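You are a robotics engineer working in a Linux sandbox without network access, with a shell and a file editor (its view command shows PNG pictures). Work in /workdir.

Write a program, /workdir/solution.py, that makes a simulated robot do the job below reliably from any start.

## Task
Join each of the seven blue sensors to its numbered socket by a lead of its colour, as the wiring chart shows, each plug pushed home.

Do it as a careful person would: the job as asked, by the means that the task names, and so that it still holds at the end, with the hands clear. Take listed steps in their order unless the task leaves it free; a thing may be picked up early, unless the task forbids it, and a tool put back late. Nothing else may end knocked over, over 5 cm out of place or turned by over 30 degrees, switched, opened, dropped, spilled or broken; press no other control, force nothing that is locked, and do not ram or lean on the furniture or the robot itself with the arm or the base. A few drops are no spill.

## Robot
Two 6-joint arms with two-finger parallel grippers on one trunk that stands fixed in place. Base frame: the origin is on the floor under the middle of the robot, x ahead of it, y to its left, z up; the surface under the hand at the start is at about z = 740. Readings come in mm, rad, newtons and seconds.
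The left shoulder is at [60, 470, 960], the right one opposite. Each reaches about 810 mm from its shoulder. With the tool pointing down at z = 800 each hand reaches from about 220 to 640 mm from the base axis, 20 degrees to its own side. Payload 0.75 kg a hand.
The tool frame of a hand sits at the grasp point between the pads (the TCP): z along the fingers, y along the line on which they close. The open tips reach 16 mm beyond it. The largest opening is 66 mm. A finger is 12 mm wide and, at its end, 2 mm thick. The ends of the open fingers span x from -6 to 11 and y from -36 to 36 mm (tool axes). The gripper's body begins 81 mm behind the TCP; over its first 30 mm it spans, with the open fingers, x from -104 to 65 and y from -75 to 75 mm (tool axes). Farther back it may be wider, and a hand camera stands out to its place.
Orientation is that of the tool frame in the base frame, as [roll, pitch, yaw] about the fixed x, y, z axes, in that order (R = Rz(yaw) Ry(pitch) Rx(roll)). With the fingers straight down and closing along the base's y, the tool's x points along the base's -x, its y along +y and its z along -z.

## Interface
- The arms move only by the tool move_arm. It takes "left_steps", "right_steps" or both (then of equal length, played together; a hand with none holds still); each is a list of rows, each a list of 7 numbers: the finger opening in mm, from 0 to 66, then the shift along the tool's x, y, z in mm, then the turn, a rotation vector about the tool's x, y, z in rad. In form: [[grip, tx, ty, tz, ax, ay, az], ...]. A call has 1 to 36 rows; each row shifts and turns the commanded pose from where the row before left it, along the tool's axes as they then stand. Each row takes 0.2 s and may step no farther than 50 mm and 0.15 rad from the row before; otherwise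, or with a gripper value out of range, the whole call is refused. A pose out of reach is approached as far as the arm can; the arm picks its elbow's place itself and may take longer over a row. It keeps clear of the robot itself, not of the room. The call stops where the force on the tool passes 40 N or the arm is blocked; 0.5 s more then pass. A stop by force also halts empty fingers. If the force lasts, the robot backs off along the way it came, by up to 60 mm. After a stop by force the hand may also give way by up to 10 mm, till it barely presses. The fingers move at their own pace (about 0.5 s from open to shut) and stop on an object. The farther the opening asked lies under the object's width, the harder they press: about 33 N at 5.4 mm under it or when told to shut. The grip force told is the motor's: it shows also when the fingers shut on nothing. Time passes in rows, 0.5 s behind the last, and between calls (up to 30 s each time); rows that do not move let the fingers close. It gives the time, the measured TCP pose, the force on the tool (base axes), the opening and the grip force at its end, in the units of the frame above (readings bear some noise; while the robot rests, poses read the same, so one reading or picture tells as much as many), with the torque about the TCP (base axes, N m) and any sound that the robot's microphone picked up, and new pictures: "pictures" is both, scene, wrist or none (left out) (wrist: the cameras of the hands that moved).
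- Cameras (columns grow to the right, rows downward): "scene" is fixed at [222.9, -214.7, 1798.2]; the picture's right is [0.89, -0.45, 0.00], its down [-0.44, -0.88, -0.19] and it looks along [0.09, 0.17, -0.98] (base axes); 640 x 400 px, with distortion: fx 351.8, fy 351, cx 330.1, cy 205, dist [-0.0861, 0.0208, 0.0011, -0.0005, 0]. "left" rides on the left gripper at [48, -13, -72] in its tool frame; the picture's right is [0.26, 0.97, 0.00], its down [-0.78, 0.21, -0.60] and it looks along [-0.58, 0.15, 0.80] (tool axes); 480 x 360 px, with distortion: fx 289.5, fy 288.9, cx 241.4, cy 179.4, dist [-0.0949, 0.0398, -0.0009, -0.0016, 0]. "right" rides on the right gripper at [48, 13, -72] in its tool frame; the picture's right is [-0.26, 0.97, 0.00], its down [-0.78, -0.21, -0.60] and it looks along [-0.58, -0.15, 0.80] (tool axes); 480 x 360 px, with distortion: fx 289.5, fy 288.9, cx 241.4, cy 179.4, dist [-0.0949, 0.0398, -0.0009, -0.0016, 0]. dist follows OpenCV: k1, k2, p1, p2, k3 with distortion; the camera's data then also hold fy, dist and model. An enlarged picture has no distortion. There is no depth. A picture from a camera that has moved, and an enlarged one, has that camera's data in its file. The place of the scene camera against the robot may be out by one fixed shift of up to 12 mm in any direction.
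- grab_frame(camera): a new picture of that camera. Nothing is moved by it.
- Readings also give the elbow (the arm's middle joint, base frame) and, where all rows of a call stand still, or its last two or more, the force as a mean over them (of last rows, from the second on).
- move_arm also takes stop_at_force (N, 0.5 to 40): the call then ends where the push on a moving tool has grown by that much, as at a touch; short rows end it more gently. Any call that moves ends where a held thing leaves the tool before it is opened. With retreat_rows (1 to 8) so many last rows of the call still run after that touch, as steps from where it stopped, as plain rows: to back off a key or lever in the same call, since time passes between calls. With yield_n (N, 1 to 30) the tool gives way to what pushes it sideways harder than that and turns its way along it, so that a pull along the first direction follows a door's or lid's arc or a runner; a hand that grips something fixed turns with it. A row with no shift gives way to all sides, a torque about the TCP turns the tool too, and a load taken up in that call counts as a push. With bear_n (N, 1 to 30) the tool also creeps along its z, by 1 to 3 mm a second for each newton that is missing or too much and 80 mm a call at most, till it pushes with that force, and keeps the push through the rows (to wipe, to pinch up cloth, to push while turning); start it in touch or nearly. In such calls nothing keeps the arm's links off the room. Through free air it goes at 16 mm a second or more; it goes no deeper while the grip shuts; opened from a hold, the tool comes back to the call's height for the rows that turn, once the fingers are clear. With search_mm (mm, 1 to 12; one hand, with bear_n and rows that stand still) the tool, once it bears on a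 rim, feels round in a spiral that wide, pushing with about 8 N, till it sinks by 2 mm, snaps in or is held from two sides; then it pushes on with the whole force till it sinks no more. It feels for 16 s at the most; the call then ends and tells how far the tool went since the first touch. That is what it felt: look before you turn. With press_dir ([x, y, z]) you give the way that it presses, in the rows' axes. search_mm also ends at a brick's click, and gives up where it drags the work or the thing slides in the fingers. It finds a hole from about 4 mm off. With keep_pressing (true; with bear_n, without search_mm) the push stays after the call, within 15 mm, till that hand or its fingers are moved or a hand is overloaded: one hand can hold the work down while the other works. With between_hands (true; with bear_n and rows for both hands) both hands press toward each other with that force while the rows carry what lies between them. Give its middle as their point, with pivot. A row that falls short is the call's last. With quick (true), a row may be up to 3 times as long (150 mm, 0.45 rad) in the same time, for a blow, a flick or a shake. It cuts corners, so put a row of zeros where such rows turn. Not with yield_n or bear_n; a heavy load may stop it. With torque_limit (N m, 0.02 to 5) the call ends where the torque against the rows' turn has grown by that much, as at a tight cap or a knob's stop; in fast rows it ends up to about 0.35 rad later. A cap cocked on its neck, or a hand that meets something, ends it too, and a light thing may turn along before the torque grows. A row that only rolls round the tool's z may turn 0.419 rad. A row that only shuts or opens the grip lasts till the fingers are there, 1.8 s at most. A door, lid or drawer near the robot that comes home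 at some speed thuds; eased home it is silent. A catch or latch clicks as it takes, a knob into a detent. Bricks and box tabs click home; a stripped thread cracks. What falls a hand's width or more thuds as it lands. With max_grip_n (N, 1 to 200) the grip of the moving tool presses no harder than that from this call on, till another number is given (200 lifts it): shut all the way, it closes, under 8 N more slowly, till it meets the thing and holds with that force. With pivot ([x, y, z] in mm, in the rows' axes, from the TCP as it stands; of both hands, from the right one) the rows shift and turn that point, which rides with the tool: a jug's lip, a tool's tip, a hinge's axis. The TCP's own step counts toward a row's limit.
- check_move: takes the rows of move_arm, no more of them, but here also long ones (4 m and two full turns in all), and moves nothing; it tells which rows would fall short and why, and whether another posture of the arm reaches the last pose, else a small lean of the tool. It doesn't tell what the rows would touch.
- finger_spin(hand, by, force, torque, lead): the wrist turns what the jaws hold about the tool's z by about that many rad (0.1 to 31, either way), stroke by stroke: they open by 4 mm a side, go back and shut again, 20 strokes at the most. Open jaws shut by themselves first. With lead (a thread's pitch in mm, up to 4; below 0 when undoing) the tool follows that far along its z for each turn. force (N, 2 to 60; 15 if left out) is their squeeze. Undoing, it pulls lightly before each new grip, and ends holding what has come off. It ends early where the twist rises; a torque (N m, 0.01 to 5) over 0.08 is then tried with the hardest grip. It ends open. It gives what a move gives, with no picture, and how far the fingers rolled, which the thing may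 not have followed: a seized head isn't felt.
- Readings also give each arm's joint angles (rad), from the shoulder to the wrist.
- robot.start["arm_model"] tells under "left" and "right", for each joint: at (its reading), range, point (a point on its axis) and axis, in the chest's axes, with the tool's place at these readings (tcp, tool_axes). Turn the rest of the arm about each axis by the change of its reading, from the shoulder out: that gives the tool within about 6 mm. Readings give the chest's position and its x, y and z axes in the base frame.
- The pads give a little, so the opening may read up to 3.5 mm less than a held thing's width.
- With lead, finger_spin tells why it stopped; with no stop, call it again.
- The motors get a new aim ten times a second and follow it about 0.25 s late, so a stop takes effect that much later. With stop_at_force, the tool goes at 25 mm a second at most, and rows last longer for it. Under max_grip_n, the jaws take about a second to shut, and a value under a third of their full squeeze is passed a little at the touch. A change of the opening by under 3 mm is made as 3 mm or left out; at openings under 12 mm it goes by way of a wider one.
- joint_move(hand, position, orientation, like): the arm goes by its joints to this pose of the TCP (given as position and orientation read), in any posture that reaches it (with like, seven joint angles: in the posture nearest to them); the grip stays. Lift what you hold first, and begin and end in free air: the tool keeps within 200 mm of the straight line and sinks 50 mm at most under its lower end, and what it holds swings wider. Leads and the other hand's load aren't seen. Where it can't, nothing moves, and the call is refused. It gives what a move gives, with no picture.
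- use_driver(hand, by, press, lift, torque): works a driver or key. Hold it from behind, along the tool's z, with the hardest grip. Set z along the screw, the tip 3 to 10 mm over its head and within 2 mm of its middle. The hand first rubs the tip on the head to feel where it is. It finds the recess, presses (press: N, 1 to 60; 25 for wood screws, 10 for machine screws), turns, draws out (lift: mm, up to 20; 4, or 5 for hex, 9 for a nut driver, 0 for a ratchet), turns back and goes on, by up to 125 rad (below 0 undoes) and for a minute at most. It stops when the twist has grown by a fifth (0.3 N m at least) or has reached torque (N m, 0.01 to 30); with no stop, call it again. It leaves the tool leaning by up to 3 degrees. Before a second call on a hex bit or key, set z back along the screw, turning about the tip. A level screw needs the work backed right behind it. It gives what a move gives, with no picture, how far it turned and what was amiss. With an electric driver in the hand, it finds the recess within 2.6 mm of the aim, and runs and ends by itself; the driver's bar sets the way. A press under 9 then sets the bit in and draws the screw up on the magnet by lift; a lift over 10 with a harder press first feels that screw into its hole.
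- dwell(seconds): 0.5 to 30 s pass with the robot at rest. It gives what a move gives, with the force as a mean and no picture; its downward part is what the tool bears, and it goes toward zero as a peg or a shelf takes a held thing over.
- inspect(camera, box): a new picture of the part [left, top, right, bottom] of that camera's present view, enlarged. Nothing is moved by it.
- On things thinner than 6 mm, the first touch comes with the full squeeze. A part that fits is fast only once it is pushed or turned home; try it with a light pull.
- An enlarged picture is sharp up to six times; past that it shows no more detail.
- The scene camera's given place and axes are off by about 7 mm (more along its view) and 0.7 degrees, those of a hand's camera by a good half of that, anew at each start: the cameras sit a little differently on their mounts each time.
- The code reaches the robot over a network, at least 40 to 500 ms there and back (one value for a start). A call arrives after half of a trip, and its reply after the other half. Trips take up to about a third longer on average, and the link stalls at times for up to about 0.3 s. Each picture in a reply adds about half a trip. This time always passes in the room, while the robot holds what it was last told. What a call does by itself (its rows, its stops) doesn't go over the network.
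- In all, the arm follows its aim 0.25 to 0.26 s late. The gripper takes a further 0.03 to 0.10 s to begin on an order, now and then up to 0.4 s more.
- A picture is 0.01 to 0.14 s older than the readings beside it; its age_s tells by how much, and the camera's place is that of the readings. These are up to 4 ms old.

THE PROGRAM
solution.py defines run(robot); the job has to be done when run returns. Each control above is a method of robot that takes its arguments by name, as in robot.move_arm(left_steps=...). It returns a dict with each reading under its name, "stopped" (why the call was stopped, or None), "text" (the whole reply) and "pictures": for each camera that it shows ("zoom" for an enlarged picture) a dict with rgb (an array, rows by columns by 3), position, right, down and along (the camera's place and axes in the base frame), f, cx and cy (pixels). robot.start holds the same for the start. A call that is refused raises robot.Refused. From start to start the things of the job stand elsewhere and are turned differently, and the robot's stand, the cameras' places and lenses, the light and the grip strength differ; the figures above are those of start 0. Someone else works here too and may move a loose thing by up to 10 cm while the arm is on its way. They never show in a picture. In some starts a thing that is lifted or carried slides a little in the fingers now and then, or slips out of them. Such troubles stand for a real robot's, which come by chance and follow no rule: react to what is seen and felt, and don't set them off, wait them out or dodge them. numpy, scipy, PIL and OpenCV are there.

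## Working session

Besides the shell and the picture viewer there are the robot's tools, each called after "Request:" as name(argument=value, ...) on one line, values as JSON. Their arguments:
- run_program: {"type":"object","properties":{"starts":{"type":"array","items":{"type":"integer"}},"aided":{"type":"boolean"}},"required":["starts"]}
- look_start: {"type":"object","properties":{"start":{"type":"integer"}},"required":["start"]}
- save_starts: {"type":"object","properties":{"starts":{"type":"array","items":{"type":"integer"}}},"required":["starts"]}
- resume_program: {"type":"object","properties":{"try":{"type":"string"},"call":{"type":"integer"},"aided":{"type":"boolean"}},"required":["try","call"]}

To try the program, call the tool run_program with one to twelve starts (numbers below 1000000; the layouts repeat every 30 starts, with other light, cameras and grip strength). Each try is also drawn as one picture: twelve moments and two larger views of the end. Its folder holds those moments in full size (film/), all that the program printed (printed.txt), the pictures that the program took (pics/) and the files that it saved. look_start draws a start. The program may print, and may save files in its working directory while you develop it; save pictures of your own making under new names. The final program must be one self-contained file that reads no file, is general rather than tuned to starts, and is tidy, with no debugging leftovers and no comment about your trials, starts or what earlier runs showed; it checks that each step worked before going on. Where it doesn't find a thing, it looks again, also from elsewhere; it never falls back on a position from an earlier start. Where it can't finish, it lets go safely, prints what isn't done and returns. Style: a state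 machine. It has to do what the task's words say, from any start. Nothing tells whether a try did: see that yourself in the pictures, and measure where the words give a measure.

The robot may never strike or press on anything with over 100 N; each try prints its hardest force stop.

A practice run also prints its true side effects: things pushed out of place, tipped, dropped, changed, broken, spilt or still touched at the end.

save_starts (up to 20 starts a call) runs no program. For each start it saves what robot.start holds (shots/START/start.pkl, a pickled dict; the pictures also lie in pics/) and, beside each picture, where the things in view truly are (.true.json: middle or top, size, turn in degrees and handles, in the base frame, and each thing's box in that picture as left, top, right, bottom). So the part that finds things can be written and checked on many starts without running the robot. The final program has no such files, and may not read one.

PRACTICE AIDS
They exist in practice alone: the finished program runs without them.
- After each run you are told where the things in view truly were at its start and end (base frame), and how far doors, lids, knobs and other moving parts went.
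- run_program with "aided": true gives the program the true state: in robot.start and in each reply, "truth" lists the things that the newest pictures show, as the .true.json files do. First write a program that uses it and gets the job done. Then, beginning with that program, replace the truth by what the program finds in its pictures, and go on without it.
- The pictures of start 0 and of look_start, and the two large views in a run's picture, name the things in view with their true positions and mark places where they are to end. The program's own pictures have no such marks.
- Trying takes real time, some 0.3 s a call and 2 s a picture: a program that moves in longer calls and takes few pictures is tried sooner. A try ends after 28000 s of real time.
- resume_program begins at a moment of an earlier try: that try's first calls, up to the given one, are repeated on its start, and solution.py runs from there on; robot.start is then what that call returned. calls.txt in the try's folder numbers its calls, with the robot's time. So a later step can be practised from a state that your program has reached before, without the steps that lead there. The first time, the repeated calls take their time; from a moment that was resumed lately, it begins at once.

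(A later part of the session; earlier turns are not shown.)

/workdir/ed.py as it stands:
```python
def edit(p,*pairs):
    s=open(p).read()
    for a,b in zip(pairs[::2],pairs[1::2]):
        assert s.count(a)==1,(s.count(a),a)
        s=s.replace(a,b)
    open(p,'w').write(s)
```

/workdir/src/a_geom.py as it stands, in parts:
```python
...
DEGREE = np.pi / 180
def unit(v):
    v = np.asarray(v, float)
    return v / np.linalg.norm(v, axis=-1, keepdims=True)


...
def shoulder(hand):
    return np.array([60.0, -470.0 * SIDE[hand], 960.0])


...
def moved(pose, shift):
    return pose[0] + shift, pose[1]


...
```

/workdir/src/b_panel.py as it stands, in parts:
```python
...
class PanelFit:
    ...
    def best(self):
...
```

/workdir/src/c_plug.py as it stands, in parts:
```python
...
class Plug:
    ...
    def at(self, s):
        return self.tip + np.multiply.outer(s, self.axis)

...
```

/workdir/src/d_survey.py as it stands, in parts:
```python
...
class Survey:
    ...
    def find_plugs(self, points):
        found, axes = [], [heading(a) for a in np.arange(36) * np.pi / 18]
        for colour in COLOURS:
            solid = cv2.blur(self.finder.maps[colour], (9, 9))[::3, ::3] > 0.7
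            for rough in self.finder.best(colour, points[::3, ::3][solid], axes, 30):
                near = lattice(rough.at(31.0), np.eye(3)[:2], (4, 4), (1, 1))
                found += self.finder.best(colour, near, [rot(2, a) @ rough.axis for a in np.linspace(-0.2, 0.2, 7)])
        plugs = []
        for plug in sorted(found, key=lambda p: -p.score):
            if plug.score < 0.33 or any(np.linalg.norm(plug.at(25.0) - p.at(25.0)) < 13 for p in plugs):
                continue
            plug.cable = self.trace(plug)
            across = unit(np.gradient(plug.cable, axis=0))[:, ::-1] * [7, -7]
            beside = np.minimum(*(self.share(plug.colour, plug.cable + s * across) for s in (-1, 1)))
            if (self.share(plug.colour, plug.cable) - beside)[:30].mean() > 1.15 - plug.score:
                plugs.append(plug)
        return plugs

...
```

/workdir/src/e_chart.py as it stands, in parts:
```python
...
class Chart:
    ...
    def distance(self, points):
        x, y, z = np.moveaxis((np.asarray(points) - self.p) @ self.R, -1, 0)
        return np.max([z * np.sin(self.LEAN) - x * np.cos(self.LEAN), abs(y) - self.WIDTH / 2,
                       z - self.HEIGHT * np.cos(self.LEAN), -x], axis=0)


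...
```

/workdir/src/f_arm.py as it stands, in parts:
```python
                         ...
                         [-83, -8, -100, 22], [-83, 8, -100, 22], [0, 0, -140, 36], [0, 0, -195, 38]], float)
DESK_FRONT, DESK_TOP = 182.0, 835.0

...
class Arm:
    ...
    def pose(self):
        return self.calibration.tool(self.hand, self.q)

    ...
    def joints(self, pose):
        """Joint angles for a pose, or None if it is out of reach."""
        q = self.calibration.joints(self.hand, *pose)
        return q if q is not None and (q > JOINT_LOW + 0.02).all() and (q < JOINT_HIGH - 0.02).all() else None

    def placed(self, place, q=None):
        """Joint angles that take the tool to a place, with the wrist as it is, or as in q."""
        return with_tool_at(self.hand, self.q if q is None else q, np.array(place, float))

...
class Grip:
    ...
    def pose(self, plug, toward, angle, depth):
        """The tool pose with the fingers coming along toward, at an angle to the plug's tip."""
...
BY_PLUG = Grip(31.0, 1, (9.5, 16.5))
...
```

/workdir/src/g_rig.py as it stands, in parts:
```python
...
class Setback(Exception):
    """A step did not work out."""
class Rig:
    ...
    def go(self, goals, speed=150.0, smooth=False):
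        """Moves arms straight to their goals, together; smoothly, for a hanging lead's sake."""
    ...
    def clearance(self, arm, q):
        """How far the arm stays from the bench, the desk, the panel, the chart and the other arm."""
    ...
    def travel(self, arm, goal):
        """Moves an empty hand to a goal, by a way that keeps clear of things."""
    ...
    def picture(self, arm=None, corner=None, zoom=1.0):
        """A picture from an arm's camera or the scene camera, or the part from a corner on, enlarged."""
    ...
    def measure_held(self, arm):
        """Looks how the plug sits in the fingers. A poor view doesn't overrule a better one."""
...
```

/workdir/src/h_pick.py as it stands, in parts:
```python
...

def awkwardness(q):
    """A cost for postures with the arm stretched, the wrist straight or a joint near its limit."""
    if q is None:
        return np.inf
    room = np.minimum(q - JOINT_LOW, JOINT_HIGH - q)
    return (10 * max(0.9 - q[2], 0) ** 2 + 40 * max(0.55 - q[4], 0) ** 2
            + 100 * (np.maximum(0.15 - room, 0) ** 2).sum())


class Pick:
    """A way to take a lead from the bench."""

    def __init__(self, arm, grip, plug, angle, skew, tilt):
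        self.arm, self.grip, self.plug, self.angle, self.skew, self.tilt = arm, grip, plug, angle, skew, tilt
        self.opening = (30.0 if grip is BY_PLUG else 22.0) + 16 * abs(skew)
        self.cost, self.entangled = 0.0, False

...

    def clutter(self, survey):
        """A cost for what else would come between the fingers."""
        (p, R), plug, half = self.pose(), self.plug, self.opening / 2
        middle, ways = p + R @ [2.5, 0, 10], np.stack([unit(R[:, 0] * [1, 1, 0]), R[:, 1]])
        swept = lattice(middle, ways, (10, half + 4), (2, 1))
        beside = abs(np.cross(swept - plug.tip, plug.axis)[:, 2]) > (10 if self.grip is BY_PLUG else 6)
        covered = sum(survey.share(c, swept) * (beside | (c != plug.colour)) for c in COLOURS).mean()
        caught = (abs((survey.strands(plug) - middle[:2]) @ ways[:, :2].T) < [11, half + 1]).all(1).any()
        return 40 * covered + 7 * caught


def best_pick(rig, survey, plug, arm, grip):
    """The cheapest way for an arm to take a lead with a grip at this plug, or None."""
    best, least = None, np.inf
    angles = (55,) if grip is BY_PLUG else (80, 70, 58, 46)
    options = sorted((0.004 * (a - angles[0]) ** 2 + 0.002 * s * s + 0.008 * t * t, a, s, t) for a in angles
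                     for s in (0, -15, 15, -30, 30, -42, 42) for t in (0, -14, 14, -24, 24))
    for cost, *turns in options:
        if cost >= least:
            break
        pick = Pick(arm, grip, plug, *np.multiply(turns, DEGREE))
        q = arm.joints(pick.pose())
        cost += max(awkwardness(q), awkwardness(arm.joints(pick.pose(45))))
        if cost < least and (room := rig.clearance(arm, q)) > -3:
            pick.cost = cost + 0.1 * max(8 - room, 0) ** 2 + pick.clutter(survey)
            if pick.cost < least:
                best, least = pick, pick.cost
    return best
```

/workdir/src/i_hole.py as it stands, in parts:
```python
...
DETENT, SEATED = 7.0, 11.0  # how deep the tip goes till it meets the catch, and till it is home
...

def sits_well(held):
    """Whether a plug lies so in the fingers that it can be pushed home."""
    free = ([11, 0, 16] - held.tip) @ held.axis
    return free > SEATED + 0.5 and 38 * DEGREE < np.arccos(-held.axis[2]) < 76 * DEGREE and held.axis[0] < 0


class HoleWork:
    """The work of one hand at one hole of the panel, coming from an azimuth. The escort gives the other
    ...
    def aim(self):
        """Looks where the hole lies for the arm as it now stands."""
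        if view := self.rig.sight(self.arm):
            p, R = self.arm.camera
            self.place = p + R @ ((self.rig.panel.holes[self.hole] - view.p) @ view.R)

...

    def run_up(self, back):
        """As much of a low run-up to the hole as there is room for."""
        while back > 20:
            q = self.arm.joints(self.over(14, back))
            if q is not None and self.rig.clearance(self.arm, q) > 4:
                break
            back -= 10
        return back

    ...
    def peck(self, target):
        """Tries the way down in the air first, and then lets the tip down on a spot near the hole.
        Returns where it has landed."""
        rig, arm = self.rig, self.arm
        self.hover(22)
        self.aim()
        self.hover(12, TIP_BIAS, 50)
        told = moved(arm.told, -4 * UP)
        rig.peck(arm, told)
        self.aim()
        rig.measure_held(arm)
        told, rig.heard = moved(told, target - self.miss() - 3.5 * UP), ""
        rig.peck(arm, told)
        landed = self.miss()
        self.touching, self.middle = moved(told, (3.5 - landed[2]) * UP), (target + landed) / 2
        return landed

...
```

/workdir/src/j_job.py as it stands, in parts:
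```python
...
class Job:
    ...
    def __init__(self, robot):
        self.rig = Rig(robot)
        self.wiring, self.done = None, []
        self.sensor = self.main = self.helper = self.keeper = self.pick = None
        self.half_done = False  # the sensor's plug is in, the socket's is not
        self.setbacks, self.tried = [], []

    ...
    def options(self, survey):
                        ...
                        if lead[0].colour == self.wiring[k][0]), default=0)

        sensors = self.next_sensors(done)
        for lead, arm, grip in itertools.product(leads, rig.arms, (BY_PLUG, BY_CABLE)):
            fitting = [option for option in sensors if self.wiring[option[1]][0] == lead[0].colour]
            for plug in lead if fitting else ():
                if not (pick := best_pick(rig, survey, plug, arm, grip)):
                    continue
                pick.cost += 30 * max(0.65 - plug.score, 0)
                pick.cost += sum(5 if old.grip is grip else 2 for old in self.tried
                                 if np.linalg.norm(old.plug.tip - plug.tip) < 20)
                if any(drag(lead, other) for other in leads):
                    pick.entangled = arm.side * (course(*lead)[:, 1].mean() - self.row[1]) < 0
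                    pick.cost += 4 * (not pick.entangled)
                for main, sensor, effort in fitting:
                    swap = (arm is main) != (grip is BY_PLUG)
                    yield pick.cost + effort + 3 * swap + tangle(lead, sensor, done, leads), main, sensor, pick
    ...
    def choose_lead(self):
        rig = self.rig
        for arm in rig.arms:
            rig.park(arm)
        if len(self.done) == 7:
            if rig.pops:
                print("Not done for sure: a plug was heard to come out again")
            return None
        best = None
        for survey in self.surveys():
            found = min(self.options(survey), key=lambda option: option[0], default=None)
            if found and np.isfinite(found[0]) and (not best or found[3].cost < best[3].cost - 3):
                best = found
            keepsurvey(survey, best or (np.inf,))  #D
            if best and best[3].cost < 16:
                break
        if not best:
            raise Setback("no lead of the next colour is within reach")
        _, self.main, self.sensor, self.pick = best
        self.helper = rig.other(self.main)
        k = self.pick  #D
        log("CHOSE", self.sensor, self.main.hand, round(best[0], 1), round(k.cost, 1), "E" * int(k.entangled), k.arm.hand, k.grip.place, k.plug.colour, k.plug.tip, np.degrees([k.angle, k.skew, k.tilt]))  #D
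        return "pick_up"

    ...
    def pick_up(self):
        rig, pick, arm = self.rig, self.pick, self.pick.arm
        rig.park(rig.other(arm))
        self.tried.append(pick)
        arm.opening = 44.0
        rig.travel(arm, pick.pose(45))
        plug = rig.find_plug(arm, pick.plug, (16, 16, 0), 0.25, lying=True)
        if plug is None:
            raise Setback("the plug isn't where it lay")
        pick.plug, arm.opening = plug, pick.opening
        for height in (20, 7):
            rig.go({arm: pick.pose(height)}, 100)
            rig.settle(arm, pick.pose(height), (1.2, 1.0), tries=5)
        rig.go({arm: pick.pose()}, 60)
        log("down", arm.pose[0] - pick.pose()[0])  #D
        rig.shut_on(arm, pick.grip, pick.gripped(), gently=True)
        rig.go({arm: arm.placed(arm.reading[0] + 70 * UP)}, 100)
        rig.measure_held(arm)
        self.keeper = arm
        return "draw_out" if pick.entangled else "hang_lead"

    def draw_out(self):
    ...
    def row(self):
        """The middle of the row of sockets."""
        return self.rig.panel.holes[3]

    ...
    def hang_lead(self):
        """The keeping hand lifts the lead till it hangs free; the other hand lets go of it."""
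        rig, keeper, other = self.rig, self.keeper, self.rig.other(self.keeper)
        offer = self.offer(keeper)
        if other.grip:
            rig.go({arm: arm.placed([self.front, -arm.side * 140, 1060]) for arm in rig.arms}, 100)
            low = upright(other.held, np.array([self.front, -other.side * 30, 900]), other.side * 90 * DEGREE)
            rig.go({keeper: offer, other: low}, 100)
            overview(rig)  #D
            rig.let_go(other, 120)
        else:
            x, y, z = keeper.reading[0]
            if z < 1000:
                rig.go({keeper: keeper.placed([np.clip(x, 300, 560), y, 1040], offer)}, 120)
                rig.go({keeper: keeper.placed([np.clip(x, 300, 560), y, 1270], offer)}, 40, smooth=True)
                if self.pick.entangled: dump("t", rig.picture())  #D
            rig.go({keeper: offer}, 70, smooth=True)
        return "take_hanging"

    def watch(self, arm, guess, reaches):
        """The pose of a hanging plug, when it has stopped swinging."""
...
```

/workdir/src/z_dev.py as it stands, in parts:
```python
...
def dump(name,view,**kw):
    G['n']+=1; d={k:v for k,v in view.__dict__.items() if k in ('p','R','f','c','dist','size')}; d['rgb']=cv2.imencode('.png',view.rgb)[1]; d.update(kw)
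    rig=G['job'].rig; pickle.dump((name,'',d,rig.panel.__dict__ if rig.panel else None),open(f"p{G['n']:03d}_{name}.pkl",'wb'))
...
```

```bash
cd /workdir && python3 - <<'E'
from ed import edit
edit('src/h_pick.py',
'''    def __init__(self, arm, grip, plug, angle, skew, tilt):
        self.arm, self.grip, self.plug, self.angle, self.skew, self.tilt = arm, grip, plug, angle, skew, tilt
        self.opening = (30.0 if grip is BY_PLUG else 22.0) + 16 * abs(skew)
''','''    def __init__(self, arm, grip, plug, play, angle, skew, tilt):
        self.arm, self.grip, self.plug, self.angle, self.skew, self.tilt = arm, grip, plug, angle, skew, tilt
        self.opening = (13.0 if grip is BY_PLUG else 5.0) + play + 16 * abs(skew)
''',
'''    def clutter(self, survey):
''','''    def finger_room(self, panel):
        """How far the open fingers stay from the panel on their way down."""
        finger = FINGER_BALLS[:, :3] + [0, self.opening / 2, 0]
        middles = np.stack([finger, finger * [1, -1, 1]])
        poses = [self.pose(height) for height in (0, 20, 40)]
        return min((panel.distance(p + middles @ R.T) - FINGER_BALLS[:, 3]).min() for p, R in poses)

    def clutter(self, survey):
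''',
'''        return 40 * covered + 7 * caught
''','''        return 40 * covered + (7 if self.grip is BY_PLUG else 12) * caught
''',
'''    options = sorted((0.004 * (a - angles[0]) ** 2 + 0.002 * s * s + 0.008 * t * t, a, s, t) for a in angles
                     for s in (0, -15, 15, -30, 30, -42, 42) for t in (0, -14, 14, -24, 24))
    for cost, *turns in options:
        if cost >= least:
            break
        pick = Pick(arm, grip, plug, *np.multiply(turns, DEGREE))
        q = arm.joints(pick.pose())
        cost += max(awkwardness(q), awkwardness(arm.joints(pick.pose(45))))
        if cost < least and (room := rig.clearance(arm, q)) > -3:
''','''    outward = unit(plug.tip - shoulder(arm.hand))
    options = itertools.product((17, 8), angles, (0, -15, 15, -30, 30, -42, 42), (0, -14, 14, -24, 24))
    costs = {way: np.subtract(way, (17, angles[0], 0, 0)) ** 2 @ [0.025, 0.004, 0.002, 0.008] for way in options}
    for (play, *turns), cost in sorted(costs.items(), key=lambda item: item[1]):
        if cost >= least:
            break
        pick = Pick(arm, grip, plug, play, *np.multiply(turns, DEGREE))
        q = arm.joints(pick.pose())
        cost += max(awkwardness(q), awkwardness(arm.joints(pick.pose(LOOK_HEIGHT))))
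        cost += 6 * (cost < least and arm.joints(moved(pick.pose(), 12 * outward)) is None)
        if cost < least and (room := min(rig.clearance(arm, q), pick.finger_room(rig.panel) - 2)) > -3:
''',
'''def awkwardness(q):''','''LOOK_HEIGHT = 52.0  # from this far over its grip a hand looks at a lying plug


def awkwardness(q):''')
edit('src/f_arm.py','''DESK_FRONT, DESK_TOP''','''# Balls that fill a finger, with y counted from its pad.
FINGER_BALLS = np.array([[2.5, -3, 12, 7], [2, 2.5, -5, 9], [0, 7.5, -25, 13], [0, 12.5, -45, 17]])
DESK_FRONT, DESK_TOP''')
edit('src/d_survey.py','''            if plug.score < 0.33 or any(np.linalg.norm(plug.at(25.0) - p.at(25.0)) < 13 for p in plugs):
''','''            taken = (np.linalg.norm(p.at(np.arange(5.0, 50, 5)) - plug.at(25.0), axis=1).min() < 10 for p in plugs)
            if plug.score < 0.33 or any(taken):
''')
edit('src/i_hole.py','''def sits_well(held):
    """Whether a plug lies so in the fingers that it can be pushed home."""
    free = ([11, 0, 16] - held.tip) @ held.axis
    return free > SEATED + 0.5 and 38 * DEGREE < np.arccos(-held.axis[2]) < 76 * DEGREE and held.axis[0] < 0


''','',
'''    def run_up(self, back):''','''    def check_held(self):
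        """Makes sure that the plug lies so in the fingers that it can be pushed home."""
        self.rig.measure_held(self.arm)
        held = self.arm.held
        free, angle = ([11, 0, 16] - held.tip) @ held.axis, np.arccos(-held.axis[2]) / DEGREE
        if held.score < 0.3 or free < SEATED + 0.5 or not 38 < angle < 76 or held.axis[0] > 0:
            raise Setback("the plug has shifted in the fingers")

    def run_up(self, back):''',
'''            rig.measure_held(arm)
            if not sits_well(arm.held):
                raise Setback("the plug has shifted in the fingers")
''','''            self.check_held()
''',
'''        self.aim()
        rig.measure_held(arm)
        told, rig.heard''','''        self.aim()
        self.check_held()
        told, rig.heard''')
edit('src/j_job.py','''pick.cost += 30 * max(0.65 - plug.score, 0)''','''pick.cost += 60 * max(0.75 - plug.score, 0)''',
'''            if best and best[3].cost < 16:''','''            if best and best[3].cost < 16 and best[3].plug.score > 0.7:''',
'''np.degrees([k.angle, k.skew, k.tilt]))''','''np.degrees([k.angle, k.skew, k.tilt]), round(k.opening), round(k.finger_room(rig.panel)))''',
'''rig.travel(arm, pick.pose(45))''','''rig.travel(arm, pick.pose(LOOK_HEIGHT))''',
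'''        pick.plug, arm.opening = plug, pick.opening
''','''        pick.plug, arm.opening = plug, pick.opening
        if pick.finger_room(rig.panel) < -2:
            raise Setback("the plug lies too near the panel for this grip")
''',
'''        """The keeping hand lifts the lead till it hangs free; the other hand lets go of it."""''',
'''        """The keeping hand lifts the lead till it hangs free, and takes it round the finished leads
        to the front of the panel. The other hand lets go of it."""''',
'''                if self.pick.entangled: dump("t", rig.picture())  #D
''','''                if self.pick.entangled: dump("t", rig.picture())  #D
                if self.done and x > self.row[0] - 40 and abs(y - self.row[1]) > 170:
                    beside = self.row[1] + np.clip(y - self.row[1], -260, 260)
                    rig.go({keeper: keeper.placed([max(self.front + 20, 300), beside, 1270], offer)}, 70, smooth=True)
''')
E
./mk 0; cat t34.py; cat dev.py | head -60
```

```text
2095 solution.py
from dev import *
import gc
for a in sys.argv[1:]:
    r,s,i=a.split(':'); job,S=rsurvey(f'runs/{r}_start{s}',int(i)); print(a,end=' ')
    o=sorted(job.options(S),key=lambda o:o[0])
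    for c,m,k,p in o[:4]: print('   ',round(c,1),round(p.cost,1),'E'*int(p.entangled),m.hand,k,p.arm.hand,p.grip.place,p.plug.colour,p.plug.tip[:2].round())
    gc.collect()
import glob,pickle,sys,json,time
import os
for _f in sorted(glob.glob(os.environ.get('SRC','src')+'/[a-w]_*.py')): exec(compile(open(_f).read(),_f,'exec'))
from util import sheet
np.set_printoptions(precision=2,suppress=True,linewidth=200)
def lv(f):
    t=pickle.load(open(f,'rb')); v=View.__new__(View); v.__dict__=t[2]; v.name=f.split('/')[-1][1:-4]; v.cam=t[1]
    if v.rgb.ndim<3: v.rgb=cv2.imdecode(v.rgb,1)
    if t[3] is not None: v.panel=Panel(t[3]['p'],t[3]['yaw'])
    return v
def views(run,*pats):
    run=sorted(glob.glob('runs/'+run+'*'))[-1]
    return [lv(f) for f in sorted(f for p in pats for f in glob.glob(f'{run}/p[0-9][0-9][0-9]*_{p}.pkl'))]
def canvas(v,k=2): return cv2.resize(v.rgb[:,:,::-1],None,fx=k,fy=k,interpolation=cv2.INTER_CUBIC)
def dots(im,px,k=2,col=(0,0,255),r=1):
    for u in np.reshape(px,(-1,2)):
        if np.isfinite(u).all() and abs(u).max()<5000: cv2.circle(im,tuple(((u+.5)*k*8-4).astype(int).tolist()),r*8,col,-1,cv2.LINE_AA,3)
def drawplug(im,v,p,k=2,col=(0,0,255)): dots(im,v.project(plug_edges(p,v.p)[0]),k,col)
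def jac(h,q):
    a=forward(h,q); return np.stack([pose_change(a,forward(h,q+s))/1e-5 for s in 1e-5*np.eye(6)],1)
def plane(x,y,z,res):
    X,Y=np.meshgrid(np.arange(x[1],x[0],-res),np.arange(y[1],y[0],-res),indexing='ij'); return np.stack([X,Y,np.full(X.shape,float(z))],-1)
S19=[31,34,35,37,41,43,47,48,51,55,56,57]

def log(*a): print(*a)
def keep(*a): pass
def mkplug(t): return t and Plug(*t)
class JView:
    def __init__(s,f,py):
        s.rgb=np.ascontiguousarray(cv2.imread(f)[::-1,::-1].transpose(1,0,2)[:,:,::-1]); s.low=np.array([170,py-540.]); s.size=np.array(s.rgb.shape[1::-1]); s.p=np.array([222.,-215,1798])
    def project(s,P): return P[...,:2]-s.low
def jsurvey(f):
    import re
    L=open(f.rsplit('/',1)[0]+'/log.txt').read(); py=float(re.search(r'panel \[\s*(\S+)\s+(\S+)',L)[2]); v=JView(f,py)
    return Survey([v],v.low,v.low+v.size)
def loadck(f):
    class Up(pickle.Unpickler):
        def persistent_load(s,k): return None if k in('SPY','NONE') else globals()[k]
    return Up(open(f,'rb')).load()[0]
def rsurvey(d,i):
    job=loadck(sorted(glob.glob(d+'/c*_choose_lead.ck'))[i]); groups=[[]]; last=-9
    for f in sorted(glob.glob(d+'/pics/*_zoom.json'),key=lambda f:int(f.split('/')[-1].split('_')[0])):
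        k=int(f.split('/')[-1].split('_')[0]); j=json.load(open(f))
        if j['position'][2]>1600 and 2.6<j['f']/job.rig.scene.f[0]<3.1:
            if k>last+2: groups.append([])
            last=k; j['file']=f[:-4]+'png'; groups[-1].append(j)
    vs=[]
    for j in [g for g in groups if len(g)>=5][i]:
        j['rgb']=cv2.imread(j['file'])[:,:,::-1].copy(); v=View(j); v.p,v.R=job.rig.scene.p,job.rig.scene.R; vs.append(v)
    y=job.rig.panel.p[1]; return job,Survey(vs,np.array([170,y-540]),np.array([750,y+540]))
```

```bash
cd /workdir && sed -i "s/p.plug.tip\[:2\].round())/p.plug.tip[:2].round(),np.degrees([p.angle,p.skew,p.tilt]).round(),round(p.opening),round(p.finger_room(job.rig.panel)))/" t34.py && time python3 t34.py 058:1025:1 058:1027:0 058:1027:1 058:1028:6 058:157:0 058:1064:0 2>&1 | cut -c1-200
```

```text
Traceback (most recent call last):
  File "/workdir/t34.py", line 4, in <module>
    r,s,i=a.split(':'); job,S=rsurvey(f'runs/{r}_start{s}',int(i)); print(a,end=' ')
                              ~~~~~~~^^^^^^^^^^^^^^^^^^^^^^^^^^^^^
  File "/workdir/dev.py", line 48, in rsurvey
    for j in [g for g in groups if len(g)>=5][i]:
             ~~~~~~~~~~~~~~~~~~~~~~~~~~~~~~~~^^^
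IndexError: list index out of range
real	0m1.180s
user	0m1.118s
sys	0m0.192s
```

```bash
cd /workdir && python3 - <<'E'
s=open('dev.py').read()
s=s.replace("j['position'][2]>1600 and","np.linalg.norm(np.array(j['position'])-job.rig.scene.p)<40 and")
open('dev.py','w').write(s)
E
time python3 t34.py 058:1025:1 058:1027:0 058:1027:1 058:1028:6 058:157:0 058:1064:0 2>&1 | cut -c1-200
```

```text
058:1025:1 leads b2<y21 y1<o15 y2<b3 o2<y3 o2
    6.9 0.9 E right 1 right 31.0 yellow [ 254. -224.] [55.  0.  0.] 30 28
    8.6 2.6 E right 1 right 31.0 yellow [ 292. -211.] [55.  0. 14.] 30 9
    10.0 1.0 E right 1 right 66.0 yellow [ 254. -224.] [80. 15.  0.] 26 32
    12.6 3.6 E right 1 right 66.0 yellow [ 292. -211.] [ 58. -15.   0.] 26 12
058:1027:0 leads b2<o3 y2<o3 o2<b5 o2<y21 y2 b2<y3 y2<b3
    9.0 0.0  right 0 right 31.0 yellow [ 518. -311.] [55.  0.  0.] 30 70
    9.0 0.0  right 1 right 31.0 yellow [ 518. -311.] [55.  0.  0.] 30 70
    9.0 0.0  right 0 right 31.0 yellow [ 555. -295.] [55.  0.  0.] 30 61
    9.0 0.0  right 1 right 31.0 yellow [ 555. -295.] [55.  0.  0.] 30 61
058:1027:1 leads b2<y3 o2<b5 y2<o3 b2<o3 o2<y21 y2<b3
    19.6 7.6 E right 1 left 31.0 yellow [299. 147.] [55.  0.  0.] 21 132
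    22.4 13.4 E right 1 left 66.0 yellow [299. 147.] [80.  0.  0.] 22 148
    23.0 11.0 E right 1 left 31.0 yellow [262. 152.] [55.  0.  0.] 30 156
    27.0 0.0 E right 1 right 31.0 yellow [ 350. -302.] [55.  0.  0.] 30 54
058:1028:6 leads y1 b1
    5.4 2.4  left 0 right 31.0 yellow [ 585. -201.] [ 55. -15.   0.] 34 79
    9.5 9.5  left 0 right 66.0 yellow [ 585. -201.] [80.  0.  0.] 13 116
058:157:0 leads y2<o3 b2<y3 y2<b3 o2<b3 b2<o3 y2 o2<y21
    9.0 0.0 E right 2 left 66.0 orange [476. 148.] [80.  0.  0.] 22 123
    9.0 0.0  right 0 right 31.0 yellow [ 563. -289.] [55.  0.  0.] 30 67
    9.0 0.0  right 1 right 31.0 yellow [ 563. -289.] [55.  0.  0.] 30 67
    9.0 0.0 E right 0 right 31.0 yellow [ 358. -293.] [55.  0.  0.] 30 57
058:1064:0 leads y1<y3 y2 o2<y15 b2 y1<y3 b2 o2 y2<o3 b2
    6.0 0.0  left 3 right 66.0 black [ 472. -158.] [80.  0.  0.] 22 96
    6.4 0.0  left 5 right 66.0 black [ 472. -158.] [80.  0.  0.] 22 96
    6.4 0.2  right 5 right 31.0 black [ 431. -147.] [55.  0.  0.] 30 58
    6.7 0.5  right 5 right 31.0 black [ 472. -158.] [55.  0.  0.] 30 66
real	2m30.399s
user	2m27.425s
sys	0m2.989s
```

```bash
cd /workdir && ./mk 0; rm -rf old/src059; cp -r src old/src059; df -h /workdir | tail -1
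```

```text
2095 solution.py
/dev/vda        252G   11G   71G  14% /
```

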